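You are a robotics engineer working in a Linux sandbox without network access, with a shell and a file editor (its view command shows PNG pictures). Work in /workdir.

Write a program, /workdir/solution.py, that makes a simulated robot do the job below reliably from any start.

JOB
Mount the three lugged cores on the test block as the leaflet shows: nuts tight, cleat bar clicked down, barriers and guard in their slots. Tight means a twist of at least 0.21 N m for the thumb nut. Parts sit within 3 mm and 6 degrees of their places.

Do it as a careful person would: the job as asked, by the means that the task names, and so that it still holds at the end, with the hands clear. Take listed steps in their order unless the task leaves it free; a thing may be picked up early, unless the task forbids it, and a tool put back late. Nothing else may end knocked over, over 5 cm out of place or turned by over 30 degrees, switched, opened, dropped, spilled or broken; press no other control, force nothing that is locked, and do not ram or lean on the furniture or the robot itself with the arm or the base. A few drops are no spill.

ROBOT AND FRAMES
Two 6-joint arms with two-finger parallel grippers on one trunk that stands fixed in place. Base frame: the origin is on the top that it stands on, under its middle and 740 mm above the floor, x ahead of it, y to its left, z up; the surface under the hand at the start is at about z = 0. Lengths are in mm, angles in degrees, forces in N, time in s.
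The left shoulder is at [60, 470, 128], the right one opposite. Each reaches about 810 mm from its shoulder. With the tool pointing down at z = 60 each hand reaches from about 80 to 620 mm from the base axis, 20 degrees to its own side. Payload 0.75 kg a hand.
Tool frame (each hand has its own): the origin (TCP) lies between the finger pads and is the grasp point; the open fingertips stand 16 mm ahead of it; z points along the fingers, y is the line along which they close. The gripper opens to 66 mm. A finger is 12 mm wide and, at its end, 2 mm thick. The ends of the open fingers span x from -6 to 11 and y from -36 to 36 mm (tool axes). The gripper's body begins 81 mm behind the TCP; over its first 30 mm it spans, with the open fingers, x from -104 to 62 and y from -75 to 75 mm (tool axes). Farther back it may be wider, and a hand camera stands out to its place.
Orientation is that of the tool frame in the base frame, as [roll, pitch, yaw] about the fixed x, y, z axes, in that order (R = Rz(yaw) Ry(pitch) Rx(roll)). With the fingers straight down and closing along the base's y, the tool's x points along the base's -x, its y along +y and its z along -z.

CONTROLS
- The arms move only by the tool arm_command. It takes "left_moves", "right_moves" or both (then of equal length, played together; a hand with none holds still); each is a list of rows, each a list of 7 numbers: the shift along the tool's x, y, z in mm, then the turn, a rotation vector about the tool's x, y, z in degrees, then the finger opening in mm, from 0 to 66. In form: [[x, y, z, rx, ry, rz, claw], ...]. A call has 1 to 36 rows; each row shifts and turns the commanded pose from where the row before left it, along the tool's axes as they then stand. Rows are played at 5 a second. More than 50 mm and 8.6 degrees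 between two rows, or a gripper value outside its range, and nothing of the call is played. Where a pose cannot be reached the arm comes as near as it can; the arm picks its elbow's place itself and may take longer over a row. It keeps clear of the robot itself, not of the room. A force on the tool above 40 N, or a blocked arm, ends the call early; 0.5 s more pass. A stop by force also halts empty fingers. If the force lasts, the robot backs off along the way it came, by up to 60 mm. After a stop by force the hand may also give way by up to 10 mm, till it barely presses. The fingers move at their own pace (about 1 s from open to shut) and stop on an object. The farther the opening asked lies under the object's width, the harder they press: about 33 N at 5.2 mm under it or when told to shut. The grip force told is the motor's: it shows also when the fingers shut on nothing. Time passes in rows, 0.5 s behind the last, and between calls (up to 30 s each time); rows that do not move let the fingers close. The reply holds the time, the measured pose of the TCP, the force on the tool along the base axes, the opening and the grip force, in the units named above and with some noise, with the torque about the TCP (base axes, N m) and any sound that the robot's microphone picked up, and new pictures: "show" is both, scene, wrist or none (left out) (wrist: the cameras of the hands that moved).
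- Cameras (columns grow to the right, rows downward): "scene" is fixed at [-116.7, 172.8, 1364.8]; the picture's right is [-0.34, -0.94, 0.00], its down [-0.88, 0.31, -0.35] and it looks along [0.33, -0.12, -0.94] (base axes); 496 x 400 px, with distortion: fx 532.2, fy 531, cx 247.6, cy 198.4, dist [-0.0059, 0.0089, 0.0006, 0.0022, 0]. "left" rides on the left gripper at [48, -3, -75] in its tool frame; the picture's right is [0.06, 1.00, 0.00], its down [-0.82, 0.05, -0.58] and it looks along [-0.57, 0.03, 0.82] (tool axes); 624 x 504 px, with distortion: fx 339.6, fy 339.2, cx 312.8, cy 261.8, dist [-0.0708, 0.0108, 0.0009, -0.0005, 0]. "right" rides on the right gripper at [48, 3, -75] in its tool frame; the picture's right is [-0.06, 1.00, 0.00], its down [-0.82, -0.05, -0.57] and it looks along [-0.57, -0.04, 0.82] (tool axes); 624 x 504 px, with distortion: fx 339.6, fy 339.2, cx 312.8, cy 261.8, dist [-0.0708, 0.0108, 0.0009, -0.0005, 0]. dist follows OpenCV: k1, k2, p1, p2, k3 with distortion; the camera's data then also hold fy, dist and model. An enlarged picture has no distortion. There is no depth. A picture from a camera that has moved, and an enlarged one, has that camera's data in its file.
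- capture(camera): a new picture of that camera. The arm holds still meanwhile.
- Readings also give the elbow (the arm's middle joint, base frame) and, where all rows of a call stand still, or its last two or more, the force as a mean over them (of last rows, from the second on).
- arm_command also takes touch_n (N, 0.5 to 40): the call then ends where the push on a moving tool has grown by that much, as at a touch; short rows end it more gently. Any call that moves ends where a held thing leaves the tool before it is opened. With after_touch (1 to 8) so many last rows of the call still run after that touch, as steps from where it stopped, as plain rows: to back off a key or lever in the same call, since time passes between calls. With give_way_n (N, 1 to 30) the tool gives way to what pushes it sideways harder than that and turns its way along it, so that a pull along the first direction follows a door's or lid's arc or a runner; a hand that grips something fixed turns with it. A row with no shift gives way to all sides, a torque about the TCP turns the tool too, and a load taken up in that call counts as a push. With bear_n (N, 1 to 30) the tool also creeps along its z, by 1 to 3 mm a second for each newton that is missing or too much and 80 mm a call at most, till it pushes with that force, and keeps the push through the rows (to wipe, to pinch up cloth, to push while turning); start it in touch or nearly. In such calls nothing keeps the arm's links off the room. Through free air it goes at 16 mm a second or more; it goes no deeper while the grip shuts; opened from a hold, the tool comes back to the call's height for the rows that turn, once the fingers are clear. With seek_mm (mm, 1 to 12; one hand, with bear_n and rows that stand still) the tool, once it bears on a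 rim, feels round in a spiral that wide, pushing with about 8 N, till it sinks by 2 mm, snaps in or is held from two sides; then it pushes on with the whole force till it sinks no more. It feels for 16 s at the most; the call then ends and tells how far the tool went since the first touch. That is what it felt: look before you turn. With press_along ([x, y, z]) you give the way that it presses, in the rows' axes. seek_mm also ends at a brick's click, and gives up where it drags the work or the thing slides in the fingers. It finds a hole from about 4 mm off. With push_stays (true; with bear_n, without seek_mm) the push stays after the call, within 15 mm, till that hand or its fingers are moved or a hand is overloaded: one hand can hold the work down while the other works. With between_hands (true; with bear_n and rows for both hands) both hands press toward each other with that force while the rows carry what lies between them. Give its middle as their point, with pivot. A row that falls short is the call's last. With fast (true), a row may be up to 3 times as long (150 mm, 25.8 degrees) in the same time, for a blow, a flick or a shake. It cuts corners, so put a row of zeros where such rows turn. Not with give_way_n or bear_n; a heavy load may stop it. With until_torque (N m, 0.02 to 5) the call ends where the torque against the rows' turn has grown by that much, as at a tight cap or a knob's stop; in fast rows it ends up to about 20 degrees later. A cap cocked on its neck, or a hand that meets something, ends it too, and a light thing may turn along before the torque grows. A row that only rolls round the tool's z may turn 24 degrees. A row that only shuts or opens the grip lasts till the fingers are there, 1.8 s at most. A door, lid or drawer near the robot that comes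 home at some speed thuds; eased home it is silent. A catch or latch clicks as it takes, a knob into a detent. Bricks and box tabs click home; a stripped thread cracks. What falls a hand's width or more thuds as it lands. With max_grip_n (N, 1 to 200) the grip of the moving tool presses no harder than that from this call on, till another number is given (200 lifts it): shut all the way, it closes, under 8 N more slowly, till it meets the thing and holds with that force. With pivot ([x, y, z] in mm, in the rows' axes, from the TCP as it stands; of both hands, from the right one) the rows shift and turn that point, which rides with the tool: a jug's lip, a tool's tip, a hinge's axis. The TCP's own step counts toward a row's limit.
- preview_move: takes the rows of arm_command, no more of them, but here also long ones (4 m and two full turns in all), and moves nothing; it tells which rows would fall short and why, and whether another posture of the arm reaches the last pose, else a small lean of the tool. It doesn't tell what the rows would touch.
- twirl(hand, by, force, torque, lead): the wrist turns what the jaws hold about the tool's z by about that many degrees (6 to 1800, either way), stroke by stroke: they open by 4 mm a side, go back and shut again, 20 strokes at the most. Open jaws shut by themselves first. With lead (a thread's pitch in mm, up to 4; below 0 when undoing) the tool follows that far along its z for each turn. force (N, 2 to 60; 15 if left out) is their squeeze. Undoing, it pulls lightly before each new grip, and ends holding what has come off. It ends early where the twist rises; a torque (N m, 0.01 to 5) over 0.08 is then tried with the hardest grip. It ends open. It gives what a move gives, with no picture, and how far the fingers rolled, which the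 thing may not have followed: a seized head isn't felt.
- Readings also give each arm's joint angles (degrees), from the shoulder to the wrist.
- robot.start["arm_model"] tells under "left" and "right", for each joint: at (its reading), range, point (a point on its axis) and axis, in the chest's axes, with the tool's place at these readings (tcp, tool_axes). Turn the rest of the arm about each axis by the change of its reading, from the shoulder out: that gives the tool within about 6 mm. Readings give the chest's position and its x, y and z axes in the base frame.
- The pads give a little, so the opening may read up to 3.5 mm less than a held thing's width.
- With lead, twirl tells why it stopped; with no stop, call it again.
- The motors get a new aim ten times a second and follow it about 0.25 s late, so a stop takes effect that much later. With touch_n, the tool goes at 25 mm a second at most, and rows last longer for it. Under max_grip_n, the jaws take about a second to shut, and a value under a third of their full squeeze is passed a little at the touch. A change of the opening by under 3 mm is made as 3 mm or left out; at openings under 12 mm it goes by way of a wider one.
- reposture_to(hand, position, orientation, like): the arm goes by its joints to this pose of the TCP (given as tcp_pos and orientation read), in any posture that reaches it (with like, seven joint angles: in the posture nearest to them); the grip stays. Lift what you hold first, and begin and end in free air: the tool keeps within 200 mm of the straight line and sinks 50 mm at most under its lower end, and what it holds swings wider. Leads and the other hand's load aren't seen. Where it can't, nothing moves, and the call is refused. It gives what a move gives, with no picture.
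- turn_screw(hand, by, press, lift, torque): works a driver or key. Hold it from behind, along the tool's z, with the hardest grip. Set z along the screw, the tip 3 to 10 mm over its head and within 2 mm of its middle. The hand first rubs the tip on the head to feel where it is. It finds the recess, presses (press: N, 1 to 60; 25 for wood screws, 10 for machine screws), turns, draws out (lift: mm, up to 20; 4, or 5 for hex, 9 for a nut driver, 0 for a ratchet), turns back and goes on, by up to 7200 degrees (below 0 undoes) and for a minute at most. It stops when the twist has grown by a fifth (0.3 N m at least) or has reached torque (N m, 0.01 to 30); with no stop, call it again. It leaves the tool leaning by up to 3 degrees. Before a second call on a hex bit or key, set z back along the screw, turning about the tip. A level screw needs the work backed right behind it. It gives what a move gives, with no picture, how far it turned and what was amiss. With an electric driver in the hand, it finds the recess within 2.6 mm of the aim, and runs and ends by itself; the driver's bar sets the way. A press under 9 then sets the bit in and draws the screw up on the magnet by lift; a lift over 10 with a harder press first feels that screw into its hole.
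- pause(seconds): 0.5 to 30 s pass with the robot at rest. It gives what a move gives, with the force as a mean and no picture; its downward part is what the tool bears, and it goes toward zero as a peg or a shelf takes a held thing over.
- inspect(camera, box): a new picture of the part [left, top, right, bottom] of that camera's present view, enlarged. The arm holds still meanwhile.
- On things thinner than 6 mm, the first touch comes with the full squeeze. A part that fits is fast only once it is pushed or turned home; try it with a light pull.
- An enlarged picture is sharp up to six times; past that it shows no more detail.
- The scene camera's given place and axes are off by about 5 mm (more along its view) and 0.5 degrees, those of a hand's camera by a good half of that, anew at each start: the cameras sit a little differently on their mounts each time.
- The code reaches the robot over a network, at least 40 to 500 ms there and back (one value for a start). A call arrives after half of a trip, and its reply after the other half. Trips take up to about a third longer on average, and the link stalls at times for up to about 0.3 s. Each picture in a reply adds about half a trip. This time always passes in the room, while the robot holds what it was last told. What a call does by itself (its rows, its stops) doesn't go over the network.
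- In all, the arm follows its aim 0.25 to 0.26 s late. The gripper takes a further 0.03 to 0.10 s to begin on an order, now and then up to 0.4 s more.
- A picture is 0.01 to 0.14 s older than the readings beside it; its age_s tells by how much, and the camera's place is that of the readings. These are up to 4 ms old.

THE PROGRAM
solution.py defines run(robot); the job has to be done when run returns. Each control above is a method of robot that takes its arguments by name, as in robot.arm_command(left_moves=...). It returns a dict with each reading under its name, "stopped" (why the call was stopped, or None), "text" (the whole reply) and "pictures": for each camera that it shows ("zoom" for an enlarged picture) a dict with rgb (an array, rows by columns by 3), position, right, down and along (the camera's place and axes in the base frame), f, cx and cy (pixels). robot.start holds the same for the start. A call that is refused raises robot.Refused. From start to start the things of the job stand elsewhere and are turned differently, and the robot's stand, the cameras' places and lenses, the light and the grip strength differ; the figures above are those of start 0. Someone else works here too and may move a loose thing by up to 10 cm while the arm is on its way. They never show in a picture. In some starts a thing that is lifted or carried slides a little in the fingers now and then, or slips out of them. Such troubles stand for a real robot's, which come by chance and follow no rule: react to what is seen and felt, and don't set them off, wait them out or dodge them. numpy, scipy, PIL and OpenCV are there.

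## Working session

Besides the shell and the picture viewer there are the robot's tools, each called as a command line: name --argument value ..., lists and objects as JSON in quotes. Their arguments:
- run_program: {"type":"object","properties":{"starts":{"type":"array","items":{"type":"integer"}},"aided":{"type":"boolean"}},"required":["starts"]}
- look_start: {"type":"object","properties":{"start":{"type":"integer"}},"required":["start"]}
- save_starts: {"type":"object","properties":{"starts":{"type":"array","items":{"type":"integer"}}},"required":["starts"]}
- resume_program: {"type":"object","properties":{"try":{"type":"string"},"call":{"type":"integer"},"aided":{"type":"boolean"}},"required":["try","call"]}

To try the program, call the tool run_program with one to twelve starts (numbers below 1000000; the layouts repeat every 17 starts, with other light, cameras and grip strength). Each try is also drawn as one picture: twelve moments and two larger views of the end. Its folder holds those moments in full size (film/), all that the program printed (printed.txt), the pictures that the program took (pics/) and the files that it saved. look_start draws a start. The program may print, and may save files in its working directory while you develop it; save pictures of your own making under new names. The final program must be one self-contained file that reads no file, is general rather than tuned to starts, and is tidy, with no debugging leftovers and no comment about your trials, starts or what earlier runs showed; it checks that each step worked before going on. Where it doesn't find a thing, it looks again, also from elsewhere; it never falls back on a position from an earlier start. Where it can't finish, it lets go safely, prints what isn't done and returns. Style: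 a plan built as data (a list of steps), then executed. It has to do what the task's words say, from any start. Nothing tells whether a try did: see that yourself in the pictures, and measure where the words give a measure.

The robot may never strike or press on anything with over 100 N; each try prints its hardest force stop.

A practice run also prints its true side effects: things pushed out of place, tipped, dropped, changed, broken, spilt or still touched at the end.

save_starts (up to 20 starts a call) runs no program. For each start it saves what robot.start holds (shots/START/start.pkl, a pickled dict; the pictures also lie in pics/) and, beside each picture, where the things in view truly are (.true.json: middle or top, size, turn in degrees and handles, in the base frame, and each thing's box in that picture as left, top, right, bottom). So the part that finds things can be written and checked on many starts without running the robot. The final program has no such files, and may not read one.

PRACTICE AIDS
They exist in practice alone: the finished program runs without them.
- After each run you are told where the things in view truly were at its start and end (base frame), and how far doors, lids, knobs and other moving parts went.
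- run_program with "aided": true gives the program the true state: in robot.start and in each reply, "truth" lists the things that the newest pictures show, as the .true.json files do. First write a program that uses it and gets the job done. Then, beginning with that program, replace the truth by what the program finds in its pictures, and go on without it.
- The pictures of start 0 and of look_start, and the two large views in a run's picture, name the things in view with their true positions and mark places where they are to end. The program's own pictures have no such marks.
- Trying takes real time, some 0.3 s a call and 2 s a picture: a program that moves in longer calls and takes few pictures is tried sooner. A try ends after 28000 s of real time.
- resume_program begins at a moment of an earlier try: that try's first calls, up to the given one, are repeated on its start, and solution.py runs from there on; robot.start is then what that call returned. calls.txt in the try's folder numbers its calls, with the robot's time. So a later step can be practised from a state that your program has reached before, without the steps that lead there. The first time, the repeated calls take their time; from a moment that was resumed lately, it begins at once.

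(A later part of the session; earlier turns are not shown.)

```bash
cd /workdir; cat src/h_bench.py
```

```text
# ---------------------------------------------------------------------------------------- bench

def views_of(point, pitches, rolls=(0,)):
    """Ways to look down on a spot from all round, so that it lies at a point of the tool's frame."""
    return [Grasp(turn(2, yaw) @ DOWN @ turn(0, roll) @ turn(1, pitch) @ inverse(shift(*point)), OPEN,
                  (abs(pitch) + abs(roll)) / 30)
            for yaw, pitch, roll in grid(np.arange(0, 360, 30), pitches, rolls)]


PART_VIEWS = views_of((-45, 0, 140), (0, -18, 18, 36))
WIDE_VIEWS = views_of((-130, 0, 260), (0, -18, 18))
BLOCK_VIEWS = views_of((-65, 0, 180), (-14, 0, 14, 28), (-16, 0, 16))
SIDE_VIEWS = views_of((-65, 0, 190), (-32, -22, 56, 66))
ON_TABLE = sureness((5, 5, 1.2), (0.7, 0.7, 5))


class Bench:
    """What is known about the things on the table, and the looks and moves that find it out."""

    def __init__(self, robot):
        self.robot = robot
        self.hands = [Hand(robot, side) for side in ("left", "right")]
        self.block = self.leaflet = self.calm_scene = None
        self.scene_error = np.eye(4)
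        self.parts = [Part(kind) for kind in KINDS for _ in range(kind.count)]
        self.surveyed = False

    def things(self, *without):
        """Shapes and poses of what is known to be on the table."""
        things = [(BLOCK, self.block), (LEAFLET, self.leaflet)]
        things += [(part.kind.shape, part.pose) for part in self.parts if part not in without]
        return [(shape, pose) for shape, pose in things if pose is not None]

    def obstacles(self, *without, also=()):
        bodies = [(np.eye(4), STAND)] + [(pose, shape.bulk) for shape, pose in self.things(*without)]
        if not self.surveyed:
            bodies.append((np.eye(4), np.array([[(*TABLE_LOW, 0), (*TABLE_HIGH, 95)]])))
        return solids([*bodies, *also])

    # Moving about

    def other(self, hand):
        return self.hands[hand is self.hands[0]]

    def move(self, hand, tool):
        goal = hand.joints_for(tool)
        if goal is None:
            raise Trouble(f"the {hand.side} arm can't reach that far")
        other = self.other(hand)
        obstacles = self.obstacles(also=other.bodies(other.joints, other.width))
        if not hand.follow(find_way(hand, goal, obstacles)):
            raise Trouble(f"the {hand.side} arm was stopped on its way")

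    def park(self, hand):
        rest = shift(270, 490 * hand.sign, 270) @ DOWN
        if gap(hand.tool, rest)[0] > 40:
            self.move(hand, rest)

    def travel(self, hand, tool):
        self.park(self.other(hand))
        self.move(hand, tool)

    def view(self, point, views=PART_VIEWS, unlike=()):
        """A picture of a point by the hand that gets there best, from elsewhere than some other pictures."""
        obstacles, options = self.obstacles(), []
        for hand, view in itertools.product(self.hands, views):
            reach = rate_reach(hand, view, shift(*point), obstacles, 0)
            if reach.cost < np.inf and not hand.held:
                way = np.linalg.norm(hand.joints_for(reach.tool) - hand.joints) / 400
                alike = sum(5 * ramp(gap(reach.tool @ hand.eye, other.pose)[0], 170, 0) for other in unlike)
                options.append((view.cost + reach.cost + way + alike, hand, reach.tool))
        if not options:
            return None
        _, hand, tool = min(options, key=lambda option: option[0])
        hand.opening = OPEN
        self.travel(hand, tool)
        return hand.look()

    def view_beside(self, holder, point):
        """The other hand's picture of what a hand holds, seen along its pinch as nearly as can be."""
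        hand = self.other(holder)
        obstacles, options = self.obstacles(also=holder.bodies(holder.joints, holder.width)), []
        for view in SIDE_VIEWS:
            tool = shift(*point) @ view.pose
            joints = hand.joints_for(tool)
            if joints is not None and hand.leeway(joints) > 4 and room_at(hand, joints, obstacles) > 30:
                sight = unit(point - (tool @ hand.eye)[:3, 3])
                near = unit(point - hand.shoulder) @ sight
                options.append((abs(sight @ holder.tool[:3, 1]) + 0.5 * near, tool))
        if not options:
            return None
        hand.opening = OPEN
        self.move(hand, max(options, key=lambda option: option[0])[1])
        picture = hand.look().without(holder.corners)
        self.park(hand)
        return picture

    def overview(self):
        """The scene camera's picture, with the arms out of the way and masked."""
        for hand in self.hands:
            self.park(hand)
        picture = Picture(self.robot.capture(camera="scene")["pictures"]["scene"])
        picture.pose = self.scene_error @ picture.pose
        picture.hide([*corners_of(STAND), *self.hands[0].corners, *self.hands[1].corners])
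        picture.table = picture.table_colour()
        return picture

    # The block

    def prepare(self):
        """Finds the leaflet and the block, and calibrates both arms and all cameras on the block."""
        scene, yaws = self.overview(), np.arange(0, 360, 4)
        score, leaflet = find_shape(LEAFLET, scene, (-400, -500), (850, 500), 8, yaws)[0]
        self.leaflet, self.calm_scene = leaflet if score > 0.6 else None, scene
        from_elsewhere = (self.view((330, y, 0), WIDE_VIEWS) for y in (0, 200, -200))
        for picture in filter(None, itertools.chain([scene], from_elsewhere)):
            for _, block in find_shape(BLOCK, picture, (80, -400), (560, 400), 6, yaws, count=2):
                if self.calibrate(block):
                    self.scene_error = shift(*(self.block - block)[:3, 3] * (picture is scene))
                    self.leaflet = None if self.leaflet is None else self.scene_error @ leaflet
                    return
        raise Trouble("the test block wasn't found", patience=2)

    def calibrate(self, block):
        calibration = Calibration(self.hands, block)
        for hand in self.hands:
            picture = Picture(self.robot.start["pictures"][hand.side])
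            picture.pose = hand.eye
            fingers = fingers_shape(self.robot.start[f"{hand.side}_grip_width"])
            fit = fit_shape(fingers, [picture], np.eye(4), sureness(2.5, 0.25), (28, 20, 12, 6, 3, 2))
            if fit.share > 0.6:
                calibration.add(hand, picture, fit, of_block=False)
        for hand in self.hands:
            tried, good = [], 0
            while good < 6 and len(tried) < 3 + 2 * good:
                tool = self.next_block_view(hand, calibration.block, tried)
                if tool is None:
                    return False
                self.travel(hand, tool)
                tried.append(hand.joints)
                picture = hand.look()
                fit = self.sight_block(picture, calibration.block)
                if fit.share > 0.5 and fit.met > 90:
                    calibration.add(hand, picture, fit)
                    calibration.solve()
                    good += 1
            if good < 4:
                return False
        self.block = calibration.block
        return True

    def next_block_view(self, hand, block, tried):
        """The easiest view of the block at first, then the one that differs most from those tried."""
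        obstacles, options = self.obstacles(), []
        for view in BLOCK_VIEWS:
            tool = block @ shift(z=20) @ view.pose
            joints = hand.joints_for(tool)
            if joints is None or hand.leeway(joints) < 5 or abs(joints[5]) > 130:
                continue
            if room_at(hand, joints, obstacles) > 35:
                novelty = [np.linalg.norm((joints - other) * (2, 2, 2, 1, 1, 0.5)) for other in tried]
                options.append((min(novelty, default=-view.cost - abs(joints[5]) / 200), tool))
        return max(options, key=lambda option: option[0], default=(0, None))[1]

    @staticmethod
    def sight_block(picture, guess):
        """Fits the block to a hand camera's picture, which may be some centimetres off."""
        middle, yaws = guess[:2, 3], yaw_of(guess) + np.arange(-12, 13, 3)
        starts = guess, find_shape(BLOCK, picture, middle - 60, middle + 60, 4, yaws)[0][1]
        fits = [fit_shape(BLOCK, [picture], start, sureness(20, 5), reaches) for start in starts
                for reaches in ((20, 14, 10, 7, 5, 3, 2), (10, 7, 5, 3, 2))]
        return max(fits, key=lambda fit: fit.met)

    def block_in(self, picture, *others):
        """The block's pose as a hand camera sees it from there, which cancels the arm's own errors."""
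        fit = fit_shape(BLOCK, [picture], self.block, sureness(0.8, 0.2), (6, 4, 3, 2), [*self.things()[1:], *others])
        return fit.pose if fit.share > 0.45 and fit.met > 12 else self.block

    # The parts

    def block_slots(self):
        """The poses that a barrier has in the block's slots."""
        return [self.block @ shift(x, STUD_Y, SLOT_FLOOR) for x in (-INNER_SLOT, INNER_SLOT, -OUTER_SLOT, OUTER_SLOT)]

    def slots(self):
        """The same for the holder's slots too."""
        holders = [part.pose for part in self.parts if part.kind is HOLDER and part.pose is not None]
        return [pose @ shift(x, 0, SLOT_FLOOR) for pose in holders for x in (-HOLDER_SLOT, HOLDER_SLOT)] + self.block_slots()

    def movable(self):
        """The loose parts that may be put elsewhere on the table."""
        return [part for part in self.parts
                if part.pose is not None and not part.mounted and part.kind not in (HOLDER, BARRIER)]

    def is_over_block(self, part):
        return clearance(solids([(part.pose, part.kind.shape.bulk)]), solids([(self.block, WORK_ROOM)])) < -8

    def is_taken(self, pose, part, kind):
        """Whether another part of that kind is known to be there."""
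        return any(other is not part and other.kind is kind and other.pose is not None
                   and gap(other.pose, pose)[0] < 22 for other in self.parts)

    def spot(self, part, picture, guess, radius=30):
        """The part's pose in a hand camera's picture, or None if it isn't near the guess."""
        kind, middle, starts = part.kind, guess[:2, 3], [guess]
        if kind is not BARRIER:
            found = find_shape(kind.shape, picture, middle - radius, middle + radius, 3, kind.yaws, count=2)
            alikes = [alike for alike in kind.lookalikes if tilt_of(alike) < 1] or [np.eye(4)]
            starts += [pose @ alike for score, pose in found if score > 0.3 for alike in alikes]
        fits = [fit_shape(kind.shape, [picture], start, ON_TABLE, (10, 6, 4, 3, 2), self.things(part))
                for start in starts if not self.is_taken(start, part, kind)]
        best = max(filter(kind.accepts, fits), key=lambda fit: fit.merit, default=None)
        return best and best.pose

    def find(self, part, guesses):
        """Looks closely at one guess after another, until one turns out to be the part."""
        for guess in guesses:
            picture = None if self.is_taken(guess, part, part.kind) else self.view(guess[:3, 3] + (0, 0, 10))
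            pose = picture and self.spot(part, picture, guess)
            if pose is not None and gap(pose, guess)[0] > 30:
                picture = self.view(pose[:3, 3] + (0, 0, 10))
                pose = picture and self.spot(part, picture, pose)
            if pose is not None:
                part.pose = pose
                return
        part.pose = None

    def unexplained(self, part, picture):
        """A picture without the known things that have one of a part's paints."""
        alike = [apply(pose, corners_of(shape.bulk)) for shape, pose in self.things(part)[1:]
                 if shape is LEAFLET or set(shape.main_paints) & set(part.kind.shape.main_paints)]
        return picture.without(np.vstack([corners_of(STAND), apply(self.block, corners_of(BLOCK_PAINTS)), *alike]))

    def find_fallen(self, part, point, tries=2):
        """Finds a part that may lie in any way near a point, from three sides."""
        kind, shape, pictures, part.pose = part.kind, part.kind.fallen.shape, [], None
        for _ in range(3):
            pictures += filter(None, [self.view(point, unlike=pictures)])
        masked = [self.unexplained(part, picture) for picture in pictures]
        blobs = paint_blobs(shape, masked, (*point[:2] - 110, 2), (*point[:2] + 110, 110)) if pictures else []
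        for blob in blobs[:2]:
            starts = poses_on_blob(shape, masked, blob, kind.fallen.rests)
            fit = fit_anyhow(shape, pictures, starts, kind.lookalikes, self.things(part))
            pose = right_way_up(kind, fit.pose)
            if fit.share > 0.8 * kind.least_share and fit.met > 70 and not self.is_taken(pose, part, kind):
                part.pose = grounded(kind, pose)
                part.fallen = not self.stands_well(kind, part.pose)
                middle = apply(part.pose, kind.middle)
                if tries > 1 and np.linalg.norm((middle - point)[:2]) > 45:
                    self.find_fallen(part, middle, tries - 1)
                return

    def stands_well(self, kind, pose):
        """Whether a part is upright on the table, or a barrier in a slot."""
        if kind is BARRIER:
            return tilt_of(pose) < 18 and any(gap(pose, slot)[0] < 5 for slot in self.slots())
        return tilt_of(pose) < 15 and kind.shape.heights(pose)[1] < kind.shape.heights(np.eye(4))[1] + 3

    def look_again(self, part):
        part.last_seen = apply(part.pose, part.kind.middle)
        if part.fallen:
            self.find_fallen(part, part.last_seen)
        else:
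            self.find(part, [part.pose])

    def search_upright(self, picture):
        """Follows up what looks like the missing parts in a wide picture."""
        if self.leaflet is not None:
            picture = picture.without(apply(self.leaflet, corners_of(LEAFLET.bulk)))
        for kind in KINDS:
            missing = [part for part in self.missing() if part.kind is kind and not part.fallen]
            if missing:
                guesses = iter(self.slots() if kind is BARRIER else self.hunt(kind, picture))
                for part in missing:
                    self.find(part, guesses)

    def search_fallen(self, part, picture, tried):
        """Follows up the nearest patches of a part's paints in a wide picture."""
        blobs = paint_blobs(part.kind.fallen.shape, [picture], (*TABLE_LOW, 16), (*TABLE_HIGH, 16))
        points = [points.mean(0) for _, points in blobs if len(points) < 1500]
        for point in sorted(points, key=lambda point: np.linalg.norm(point - part.last_seen))[:3]:
            if part.pose is None and all(np.linalg.norm(point - other) > 40 for other in tried):
                tried.append(point)
                self.find_fallen(part, point)

    def lost(self):
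        return [part for part in self.missing() if part.last_seen is not None and part.kind.fallen]

    def missing(self):
        return [part for part in self.parts if part.pose is None]

    def hunt(self, kind, picture):
        """Likely poses of a kind of part; those that lie on other known things come last."""
        found = find_shape(kind.shape, picture, TABLE_LOW, TABLE_HIGH, 4, kind.yaws, count=4 * kind.count + 2)
        others = solids([(pose, shape.bulk) for shape, pose in self.things() if shape is not LEAFLET])
        ranked = [(score - 0.3 * (clearance(solids([(pose, kind.shape.boxes)]), others) < -2), pose)
                  for score, pose in found if score > kind.least_score]
        return [pose for _, pose in sorted(ranked, key=lambda item: -item[0])]

    def take_stock(self, needed):
        """Finds the parts that are missing or no longer where they were."""
        scene, picture, tried = self.overview(), None, []
        for part in self.parts:
            if not part.mounted and part.pose is not None and (part.doubtful or not still_there(part, scene)):
                self.look_again(part)
            part.doubtful = False
        self.search_upright(scene)
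        for part in self.lost():
            changes = scene.changes_since(self.calm_scene)
            self.search_fallen(part, changes.without([*self.hands[0].corners, *self.hands[1].corners]), tried)
        for point in [*[(*part.last_seen[:2], 0) for part in self.lost()] * 2, self.block[:3, 3], *SWEEP]:
            if not any(part.kind is needed or part.fallen or not self.surveyed for part in self.missing()):
                break
            picture = self.view(point, WIDE_VIEWS, unlike=[picture] if picture else ())
            if picture:
                self.search_upright(picture)
                for part in self.lost():
                    self.search_fallen(part, self.unexplained(part, picture), tried)
        for part in self.missing():
            part.last_seen = self.block[:3, 3] if part.last_seen is None else part.last_seen
        if not (self.surveyed and self.missing()):
            self.calm_scene = scene
        self.surveyed = True


def right_way_up(kind, pose):
    """A barrier is the same either way up."""
    return pose @ shift(z=2 * kind.middle[2]) @ turn(0, 180) if kind is BARRIER and pose[2, 2] < 0 else pose


def grounded(kind, pose):
    """A pose that was measured as about touching the table, put exactly so."""
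    lowest = kind.fallen.shape.heights(pose)[0]
    return shift(z=-lowest) @ pose if lowest < 3.5 else pose


def still_there(part, scene):
    """Whether the scene picture shows a loose part where it was, or doesn't show that place."""
    middle, yaws = part.pose[:2, 3], yaw_of(part.pose) + np.array([-6, 0, 6])
    scores, shown = paint_scores(part.kind.shape, scene, middle - 12, middle + 12, 3, yaws, part.pose[2, 3])
    return part.fallen or shown.min() < 0.7 or scores.max() > 0.7 * part.kind.least_score


SWEEP = [(x, side * y, 0) for side in (1, -1)
         for x, y in ((380, 560), (520, 330), (280, 330), (100, 220), (200, 0), (470, 80))]
```

```bash
cd /workdir; cat dev/sub.py; sed -n 336,348p src/b_vision.py; echo ----; cat src/i_routes.py
```

```text
def sub(p,*pairs):
    p='/workdir/'+p; s=open(p).read()
    for a,b in zip(pairs[::2],pairs[1::2]):
        assert s.count(a)==1,(s.count(a),a); s=s.replace(a,b)
    open(p,'w').write(s)
def cut(p,a,b,new):
    p='/workdir/'+p; s=open(p).read(); assert s.count(a)==1,(s.count(a),a); i=s.index(a); j=s.index(b,i+1) if b else len(s)
    open(p,'w').write(s[:i]+new+s[j:])
        return score / (0.3 + 0.7 * np.maximum(shown, 0.3))

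    scores, found = rate(low, high, step, yaws), []
    for _ in range(count):
        k, i, j = np.unravel_index(scores.argmax(), scores.shape)
        corner, fine_yaws = np.add(low, (step * (i - 1), step * (j - 1))), yaws[k] + np.arange(-4, 5)
        fine = rate(corner, corner + 2 * step, step / 3, fine_yaws)
        fine = cv2.blur(fine.transpose(1, 2, 0), (3, 3)).transpose(2, 0, 1) - 1e-4 * abs(np.arange(-4, 5))[:, None, None]
        m, a, b = np.unravel_index(fine.argmax(), fine.shape)
        found.append((float(fine.max()), level(*corner + np.multiply((a, b), step / 3), z, fine_yaws[m])))
        near = int(26 / step)
        scores[:, max(i - near, 0):i + near + 1, max(j - near, 0):j + near + 1] = -1
    return sorted(found, key=lambda item: -item[0])
----
# --------------------------------------------------------------------------------------- routes

RELAY_COST = 1.6


@dataclass
class Leg:
    """One carry of a part by one hand."""
    hand: Hand
    grasp: Grasp
    pick: Reach
    drop: Reach
    last: bool = True

    @property
    def cost(self):
        return self.pick.cost + self.drop.cost


def resting(part):
    """The pose of a part; if it was measured as about flat on the table, put exactly so."""
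    flat = abs(part.pose[2, 3]) < 4 and not part.fallen
    return level(*part.pose[:2, 3], 0, yaw_of(part.pose)) if flat else part.pose


def reaches_at(part, place, holds, obstacles):
    """For each hand and grasp that can get at the part at a place, how it does so."""
    rated = {(hand, grasp): best_reach(hand, part.kind, grasp, place, obstacles, LIFT) for hand, grasp in holds}
    for hold, reach in rated.items():
        reach.cost += (hold[1].cost + part.failed_holds.count(hold)) / 2
    return {hold: reach for hold, reach in rated.items() if reach.cost < np.inf}


def least_cost(reaches):
    return min((reach.cost for reach in reaches.values()), default=np.inf)


def likeliest(reaches, count=5):
    """The best few holds of each hand."""
    ranked = sorted(reaches, key=lambda hold: reaches[hold].cost)
    return [hold for i, hold in enumerate(ranked) if sum(other[0] is hold[0] for other in ranked[:i]) < count]


def cheapest(picks, drops):
    return min((Leg(*hold, picks[hold], drops[hold]) for hold in picks if hold in drops),
               key=lambda leg: leg.cost, default=None)


def free_places(bench, part, obstacles, rest=np.eye(4)):
    """Costs and places for putting a part down for a while: a barrier on edge in a slot, all else on the table."""
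    if part.kind is BARRIER and abs(rest[2, 0]) < 0.5:
        return [(0, slot @ turn(2, yaw) @ rest) for slot in bench.block_slots() for yaw in (0, 180)[:1 + (rest[2, 2] < 0.5)]
                if not bench.is_taken(slot, part if part.fallen else None, BARRIER)]
    bulk, places = part.kind.shape.outer_box, []
    yaws = np.arange(0, part.kind.period if rest[2, 2] > 0.99 else 360, 30)
    for x, y, yaw in grid(np.arange(130, 470, 40), np.arange(-520, 521, 40), yaws):
        place = level(x, y, 0, yaw) @ rest
        if np.all(abs(apply(place, corners_of(bulk))[..., :2]) < (485, 560)):
            room = clearance(solids([(place, bulk)]), obstacles, 90)
            if room > 12:
                crowded = ramp(room, 25 + 0.6 * bulk[..., 2].max() + 30 * part.fallen, 12)
                places.append((gap(place, part.pose)[0] / 1000 + 1.5 * crowded, place))
    return sorted(places, key=lambda item: item[0])


def holds_at(part, spots, holds, obstacles):
    """The holds that will do at one of a few slots, or somewhere on the open table."""
    if len(spots) < 20:
        return {hold for _, spot in spots for hold in reaches_at(part, spot, holds, obstacles)}
    places = part.kind.turns(spots[0][1])
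    return {(hand, grasp) for hand, grasp in holds
            if any(is_from_above(place @ grasp.pose, grasp.width + 8) for place in places)}


def righting_leg(bench, part, keep_clear, as_it_fell):
    """The carry that leaves a fallen part most nearly upright, at a place where it can be turned on.

    One that fell close to other things is first taken out by the surest hold.
    """
    obstacles, taken = bench.obstacles(part), bench.obstacles(part, also=[(bench.block, WORK_ROOM), *keep_clear])
    holds, better = list(itertools.product(bench.hands, part.kind.fallen.grasps)), []
    picks = reaches_at(part, part.pose, holds, obstacles)
    for reach in picks.values():
        reach.cost += 3 * (1 + reach.tool[2, 2])
    if as_it_fell and clearance(solids([(part.pose, part.kind.shape.outer_box)]), obstacles) < 12:
        picks = {hold: reach for hold, reach in picks.items() if reach.cost < least_cost(picks) + 0.8}
    for rest in part.kind.fallen.rests if picks else ():
        spots = free_places(bench, part, taken, shift(z=2 * (0.1 < abs(rest[2, 2]) < 0.99)) @ rest)
        usable, legs = holds_at(part, spots, holds, obstacles), []
        firsts = likeliest({hold: picks[hold] for hold in picks if hold in usable}, 12)
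        onward = next((usable & earlier for earlier in better if usable & earlier), ())
        for cost, spot in spots[:900] if firsts else ():
            leg = cheapest(picks, reaches_at(part, spot, firsts, obstacles))
            if leg and onward:
                cost += least_cost(reaches_at(part, spot, onward, obstacles))
            if leg and cost < np.inf:
                legs.append((cost + leg.cost, leg))
            if len(legs) == 25:
                break
        if legs:
            return replace(min(legs, key=lambda item: item[0])[1], last=False)
        better.append(usable)
    raise Trouble(f"neither hand can get at the fallen {part.kind.name}", patience=2)


def next_leg(bench, part, place, keep_clear):
    """The first carry on the best route to a place, or with no place given, to any free one."""
    obstacles, holds = bench.obstacles(part), list(itertools.product(bench.hands, part.kind.grasps))
    taken = bench.obstacles(part, also=[(bench.block, WORK_ROOM), *keep_clear])
    picks = reaches_at(part, resting(part), holds, obstacles)
    drops = {} if place is None else reaches_at(part, place, [h for h in holds if h[1].cost < ROUGH], obstacles)
    best = cheapest(picks, drops)
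    least, firsts, seconds = best.cost if best else np.inf, likeliest(picks), likeliest(drops)
    bound = sum(min((reach.cost + grasp.cost / 2 for (_, grasp), reach in reaches.items()), default=np.inf)
                for reaches in ([picks] if place is None else [picks, drops]))
    if least <= bound + RELAY_COST + 0.3:
        firsts = []
    for rest, spot in free_places(bench, part, taken) if firsts else ():
        rest += RELAY_COST
        if least <= bound + rest + 0.3:
            break
        if place is not None:
            second = cheapest(reaches_at(part, spot, seconds, obstacles), drops)
            rest += second.cost if second else np.inf
        first = cheapest(picks, reaches_at(part, spot, firsts, obstacles)) if rest < least else None
        if first and first.cost + rest < least:
            best, least, first.last = first, first.cost + rest, place is None
    if best is None:
        raise Trouble(f"neither hand can bring the {part.kind.name} there", patience=2)
    return best


def in_the_way_of(bench, part):
    """A loose part that lies too close for the fingers to get at this one well, if there is any."""
    grasps, worth = (part.kind.fallen.grasps, 10) if part.fallen else (part.kind.grasps, RELAY_COST - 0.8)
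    holds = list(itertools.product(bench.hands, grasps))

    def cost(*without):
        return least_cost(reaches_at(part, resting(part), holds, bench.obstacles(part, *without)))

    near = [other for other in bench.movable() if other is not part and gap(other.pose, part.pose)[0] < 230]
    costs = {None: cost()}
    if costs[None] > worth:
        costs.update({other: cost(other) + worth for other in near})
    return min(costs, key=costs.get)
```

```bash
cd /workdir; cat src/j_handling.py src/j_tighten.py
```

```text
# ------------------------------------------------------------------------------------- handling

JUST_GRIPPED = sureness((0.8, 0.5, 0.6), (1.2, 2, 1.2))
SLID = sureness((10, 0.6, 10), (2, 25, 2))
FROM_ASIDE = sureness((2.5, 0.2, 2), (0.15, 6, 0.15))
NUDGES = (0, 0, 1.8, -1.8, 3.5, -3.5)
SLIDES = [shift(x, 0, z + 10) @ turn(1, pitch) @ shift(z=-10)
          for x, z, pitch in grid((-9, -4, 0, 4, 9), (0, 5), (-30, -18, -8, 0, 8, 18, 30))]


def misplacement(kind, pose, place):
    """By how many mm the part's middle, and by how many degrees the part, is off a place."""
    pose = kind.nearest_turn(pose, place)
    return np.linalg.norm(apply(pose, kind.middle) - apply(place, kind.middle)), gap(pose, place)[1]


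def not_below(pose, place):
    """A part can't sink into what it stands on, whatever was measured."""
    return shift(z=max(place[2, 3] - pose[2, 3], 0)) @ pose


class Carry:
    """Takes a part along one leg of its route.

    The hand's own camera follows how the part sits in the fingers. Where that isn't enough, the
    other hand's camera measures the part against the block, and the difference is kept as a bias.
    """

    def __init__(self, bench, part, leg):
        self.bench, self.part, self.kind = bench, part, part.kind
        self.leg, self.hand, self.grasp = leg, leg.hand, leg.grasp
        self.place = self.on_block = None
        self.bias, self.usual_share = np.eye(4), 1.0
        self.edge_on = self.kind is BARRIER and self.grasp.width < 6

    def run(self):
        try:
            self.pick_up()
            self.set_down(self.leg.drop.place)
        except Trouble:
            self.part.failed_holds.append((self.hand, self.grasp))
            self.put_back()
            raise
        finally:
            if self.part.pose is None and not self.hand.held:
                self.part.fallen, self.part.last_seen = True, self.hand.tool[:3, 3] * (1, 1, 0)
            self.let_go()

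    @property
    def hold(self):
        return self.hand.held[1] @ self.bias

    @property
    def pose(self):
        return self.hand.tool @ self.hold

    @property
    def height(self):
        return self.hand.tool[2, 3] - self.tool_at(0)[2, 3]

    # Picking up

    def pick_up(self):
        hand, place, opening = self.hand, self.leg.pick.place, self.leg.pick.opening
        hand.opening = OPEN
        self.bench.travel(hand, shift(z=LIFT) @ place @ self.grasp.pose)
        place = self.sight_part(place, (12, 8, 5, 3, 2))
        clear = self.height_with_room(place @ self.grasp.pose, opening)
        hand.glide(shift(z=clear + 8) @ place @ self.grasp.pose)
        place = self.sight_part(place, (6, 4, 3, 2))
        tool, hand.opening = place @ self.grasp.pose, opening
        hand.glide(shift(z=clear) @ tool, 5)
        hand.settle(shift(z=clear) @ tool, within=0.7, degrees=1.5)
        to_the_table = self.part.fallen and height_over_table(tool, opening) < 2
        if not hand.lower_to(tool[2, 3] - 1.5 * to_the_table):
            raise Trouble(f"the fingers met something on the way to the {self.kind.name}")
        hand.grip(0)
        if not -4.5 < hand.width - self.grasp.width < 2.5 or hand.width < 1.2:
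            self.part.doubtful = True
            raise Trouble(f"the fingers didn't close on the {self.kind.name}")
        off = between(hand.tool, tool) * ((1, 0, 1, 0, 1, 0) if self.edge_on else (1, 0, 1, 1, 1, 1))
        hand.held, self.part.pose = (self.part, to_pose(off) @ inverse(self.grasp.pose)), None
        if not (hand.rise(self.kind.entry + 4, 4) and hand.rise(LIFT - self.kind.entry - 4)):
            raise Trouble(f"the {self.kind.name} didn't come up")
        self.sight_hold(hand.look(), fresh=True)

    def height_with_room(self, tool, opening):
        """How far above a grasp the fingers have room to be lined up."""
        obstacles, boxes = self.bench.obstacles(), gripper_boxes(round(opening))
        heights = np.arange(self.kind.clear, LIFT - 8, 5)
        return next((z for z in heights if clearance(solids([(shift(z=z) @ tool, boxes)]), obstacles) > 7), heights[-1])

    def sight_part(self, place, reaches):
        """Where the part lies, as seen from just above; if it has moved, the route is given up."""
        part, kind = self.part, self.kind
        prior = seen_from(ON_TABLE, inverse(place) @ shift(*apply(place, kind.middle)))
        fit = fit_shape(kind.edges_at(place), [self.hand.look()], place, prior, reaches, self.bench.things(part))
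        least_share = (0.65 if part.fallen or self.edge_on else 0.8) * kind.least_share
        if fit.share < least_share or max(misplacement(kind, fit.pose, place)) > 9:
            part.doubtful = True
            raise Trouble(f"the {kind.name} is no longer where it was")
        part.pose = grounded(kind, fit.pose) if part.fallen else fit.pose
        seen = kind.nearest_turn(part.pose, place)
        return seen if tilt_of(seen) > 3 else level(*seen[:3, 3], yaw_of(seen))

    # Looking at what is held

    def fit_held(self, picture, guess, sure, reaches, usual_share=1.0):
        """Fits the part that is held; where it is met worse than usual, as if it had slid in the fingers."""
        hold, others = self.hold, self.bench.things(self.part)

        def fit_from(slide, sure, reaches):
            return fit_shape(self.kind.edges_at(guess), [picture], guess, seen_from(sure, inverse(hold)), reaches,
                             others, guess @ inverse(hold) @ slide @ hold)

        fit = fit_from(np.eye(4), sure, reaches)
        if fit.share < min(max(self.kind.least_share, 0.7), usual_share - 0.15):
            slid = max((fit_from(slide, SLID, (10, 6, 3, 2)) for slide in SLIDES), key=lambda fit: fit.merit)
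            return slid if slid.share > np.clip(0.72, fit.share + 0.15, fit.share + 0.35) else fit
        return fit

    def sight_hold(self, picture, fresh=False):
        """Checks how the part sits in the fingers; once known, that changes only on clear evidence."""
        hand = self.hand
        if self.edge_on:
            return
        guess = hand.tool @ hand.held[1]
        fit = self.fit_held(picture, guess, JUST_GRIPPED, (12, 8, 5, 3, 2) if fresh else (4, 3, 2), self.usual_share)
        if fresh:
            self.usual_share = fit.share
        if fit.share < 0.4 and not self.part.fallen:
            raise Trouble(f"the {self.kind.name} isn't in the fingers as it should be")
        if fit.share >= 0.4 and (fresh or fit.pixels_from(guess) > 0.8):
            hand.held = self.part, inverse(hand.tool) @ fit.pose

    def sight_both(self):
        """Measures the hold, and the place as this hand's camera sees it."""
        picture = self.hand.look()
        self.sight_hold(picture)
        if self.on_block is not None:
            self.place = self.bench.block_in(picture, (self.kind.shape, self.pose)) @ self.on_block

    def sight_from_aside(self):
        picture = self.bench.view_beside(self.hand, apply(self.pose, self.kind.middle))
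        if picture is None:
            return
        guess = self.pose
        if self.on_block is not None:
            block = self.bench.block_in(picture, (self.kind.shape, guess))
            guess = block @ self.on_block @ inverse(self.place) @ guess
        fit = self.fit_held(picture, guess, FROM_ASIDE, (14, 10, 6, 4, 3, 2))
        if self.kind.accepts(fit):
            self.bias = self.bias @ inverse(guess) @ fit.pose

    # Putting down

    def tool_at(self, height):
        """The tool's pose that has the part so high above its place."""
        return shift(z=height) @ self.place @ inverse(self.hold)

    def aim_at(self, place):
        on_block = inverse(self.bench.block) @ place
        self.place, self.on_block = place, on_block if np.all(abs(on_block[:2, 3]) < (130, 95)) else None

    def set_down(self, place):
        """Lowers the part into a place; where it misses a slot, it is tried a little to either side."""
        hand = self.hand
        self.aim_at(place)
        entry = self.kind.entry if self.kind.shape.heights(place)[0] > 9 or self.on_block is not None else 0
        slotted = entry > 0 and self.kind in (GUARD, BARRIER)
        self.bench.travel(hand, self.tool_at(LIFT))
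        self.sight_both()
        for nudge in NUDGES:
            if slotted and nudge:
                self.aim_at(place @ shift(x=nudge))
            hand.glide(self.tool_at(entry + 16), 5)
            self.sight_both()
            if slotted and (self.edge_on or self.kind is GUARD):
                self.sight_from_aside()
            if self.go_in(entry):
                return
            hand.back_off(entry + 22 - self.height)
        raise Trouble(f"the {self.kind.name} doesn't go into its place")

    def go_in(self, entry):
        """Lines the part up just above where it meets the block, and lowers it; tells if it is home."""
        hand = self.hand
        hand.glide(self.tool_at(entry + 7), 5)
        self.sight_both()
        if entry:
            hand.settle(self.tool_at(entry + 4.5), apply(self.hold, self.kind.lead), degrees=self.kind.yaw_play)
        if entry > 5:
            hand.sink(self.height - entry + 5)
            if self.height > entry - 2.5:
                hand.sink(3)
            if self.height > entry - 2:
                return False
        hand.lower_to(self.tool_at(-0.5)[2, 3])
        if self.kind is BAR and entry and not self.click_down():
            return False
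        self.sight_both()
        short = np.clip(self.height, -2, 3 if entry > 12 else 1.5)
        mm, degrees = misplacement(self.kind, shift(z=-short) @ self.pose, self.place)
        return mm < 2.5 and degrees < 4 or not entry and mm < 10

    def click_down(self):
        """Presses ever harder, until the catches are heard to take."""
        return any("snap" in self.hand.press(newtons)["text"] for newtons in (18, 22, 26, 30, 30))

    def put_back(self):
        """Brings a part that is still held to where it came from, or else down onto what is under it."""
        try:
            if self.hand.held:
                self.set_down(self.leg.pick.place)
        except Trouble:
            if self.hand.held:
                self.part.doubtful = True
                self.hand.rise(-self.pose[2, 3], 3, touch_n=12)

    def let_go(self):
        hand = self.hand
        if hand.held:
            self.part.pose, hand.held = not_below(self.pose, self.place), None
        if hand.opening == 0:
            hand.grip(min(self.leg.pick.opening, self.leg.drop.opening))
        hand.back_off()


# ----------------------------------------------------------------------------------- tightening

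THREAD_LEAD, THREAD_LENGTH = 1.25, 7.0
TIGHT, LEAST_TIGHT = 0.33, 0.25


class Tightening:
    """Runs a nut down its stud in strokes about the stud's axis, the fingers staying clear of the lug."""

    def __init__(self, bench, nut, seat):
        self.bench, self.nut, self.seat = bench, nut, seat
        self.height = float(np.clip((inverse(seat) @ nut.pose)[2, 3], 0, THREAD_LENGTH))
        self.frictions = []
        obstacles = bench.obstacles(nut, *(part for part in bench.parts if part.mounted))
        options = itertools.product(bench.hands, NUT.grasps, range(0, 360, 15), (42, 30, 20))
        cost, self.hand, self.grasp, self.middle, self.sweep = min(
            ((self.rate(*option, obstacles), *option) for option in options), key=lambda rated: rated[0])
        if cost == np.inf:
            raise Trouble("neither hand can turn the nut", patience=2)

    def rate(self, hand, grasp, middle, sweep, obstacles):
        if abs(middle % 180 - 90) + sweep > 72:
            return np.inf
        reaches = [rate_reach(hand, grasp, self.seat @ turn(2, middle + angle), obstacles, LIFT)
                   for angle in (-sweep, 0, sweep)]
        cost = max(reach.cost for reach in reaches)
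        if cost == np.inf or np.ptp([hand.joints_for(reach.tool)[5] for reach in reaches]) > 180:
            return np.inf
        return cost + 2 * grasp.cost + 20 / sweep + abs(middle % 180 - 90) / 100

    def tool_at(self, angle, above=0.0):
        return self.seat @ level(0, 0, self.height + above, self.middle + angle) @ self.grasp.pose

    def swing(self, start, end, opening, **options):
        """Sets the fingers, then swings the hand about the stud."""
        hand, count = self.hand, int(abs(end - start) / 8) + 2
        path = [arm_joints(hand.shoulder, self.tool_at(angle)) for angle in np.linspace(start, end, count)[1:]]
        regrip, hand.opening = hand.opening != opening, opening
        return hand.follow(path, regrip, **options)

    def swing_back(self, start):
        if not self.swing(start, self.sweep, self.grasp.width + 9):
            raise Trouble("the hand was stopped beside the nut")
        self.frictions.append(-self.hand.twist)

    def run(self):
        hand = self.hand
        self.approach()
        try:
            for _ in range(int(1.5 * 180 * THREAD_LENGTH / THREAD_LEAD / self.sweep)):
                free = self.swing(self.sweep, -self.sweep, 0, until_torque=0.14)
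                if abs(hand.width - self.grasp.width + 2) > 4:
                    raise Trouble("the nut isn't between the fingers")
                angle = wrap(yaw_of(inverse(self.tool_at(0) @ inverse(self.grasp.pose))
                                    @ hand.tool @ inverse(self.grasp.pose)))
                self.height = max(self.height - THREAD_LEAD * (self.sweep - angle) / 360, 0)
                self.swing_back(angle)
                if not free and self.draw_tight():
                    return
            raise Trouble("the nut doesn't get tight")
        finally:
            hand.grip(self.grasp.width + 12)
            hand.back_off()
            self.nut.pose = self.seat @ shift(z=self.height)

    def approach(self):
        hand, on_block = self.hand, inverse(self.bench.block) @ self.seat
        hand.opening = OPEN
        self.bench.travel(hand, self.tool_at(self.sweep, LIFT))
        hand.glide(self.tool_at(self.sweep, 26))
        self.seat = self.bench.block_in(hand.look()) @ on_block
        hand.opening = self.grasp.width + 12
        hand.glide(self.tool_at(self.sweep, NUT.clear), 5)
        hand.settle(self.tool_at(self.sweep, NUT.clear), inverse(self.grasp.pose)[:3, 3], degrees=3)
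        if not hand.lower_to(self.tool_at(self.sweep)[2, 3]):
            raise Trouble("the fingers met something on the way to the nut")

    def draw_tight(self):
        """Turns on in small steps and feels the twist, less the joint's own friction."""
        twists = [0.0]
        for angle in np.arange(self.sweep, -self.sweep, -2.5):
            self.swing(angle, angle - 2.5, 0)
            twists.append(self.hand.twist - np.median(self.frictions))
            if np.mean(twists[-2:]) > TIGHT:
                return True
        if sorted(twists)[-3] > LEAST_TIGHT:
            return True
        self.swing_back(angle - 2.5)
        return False
```

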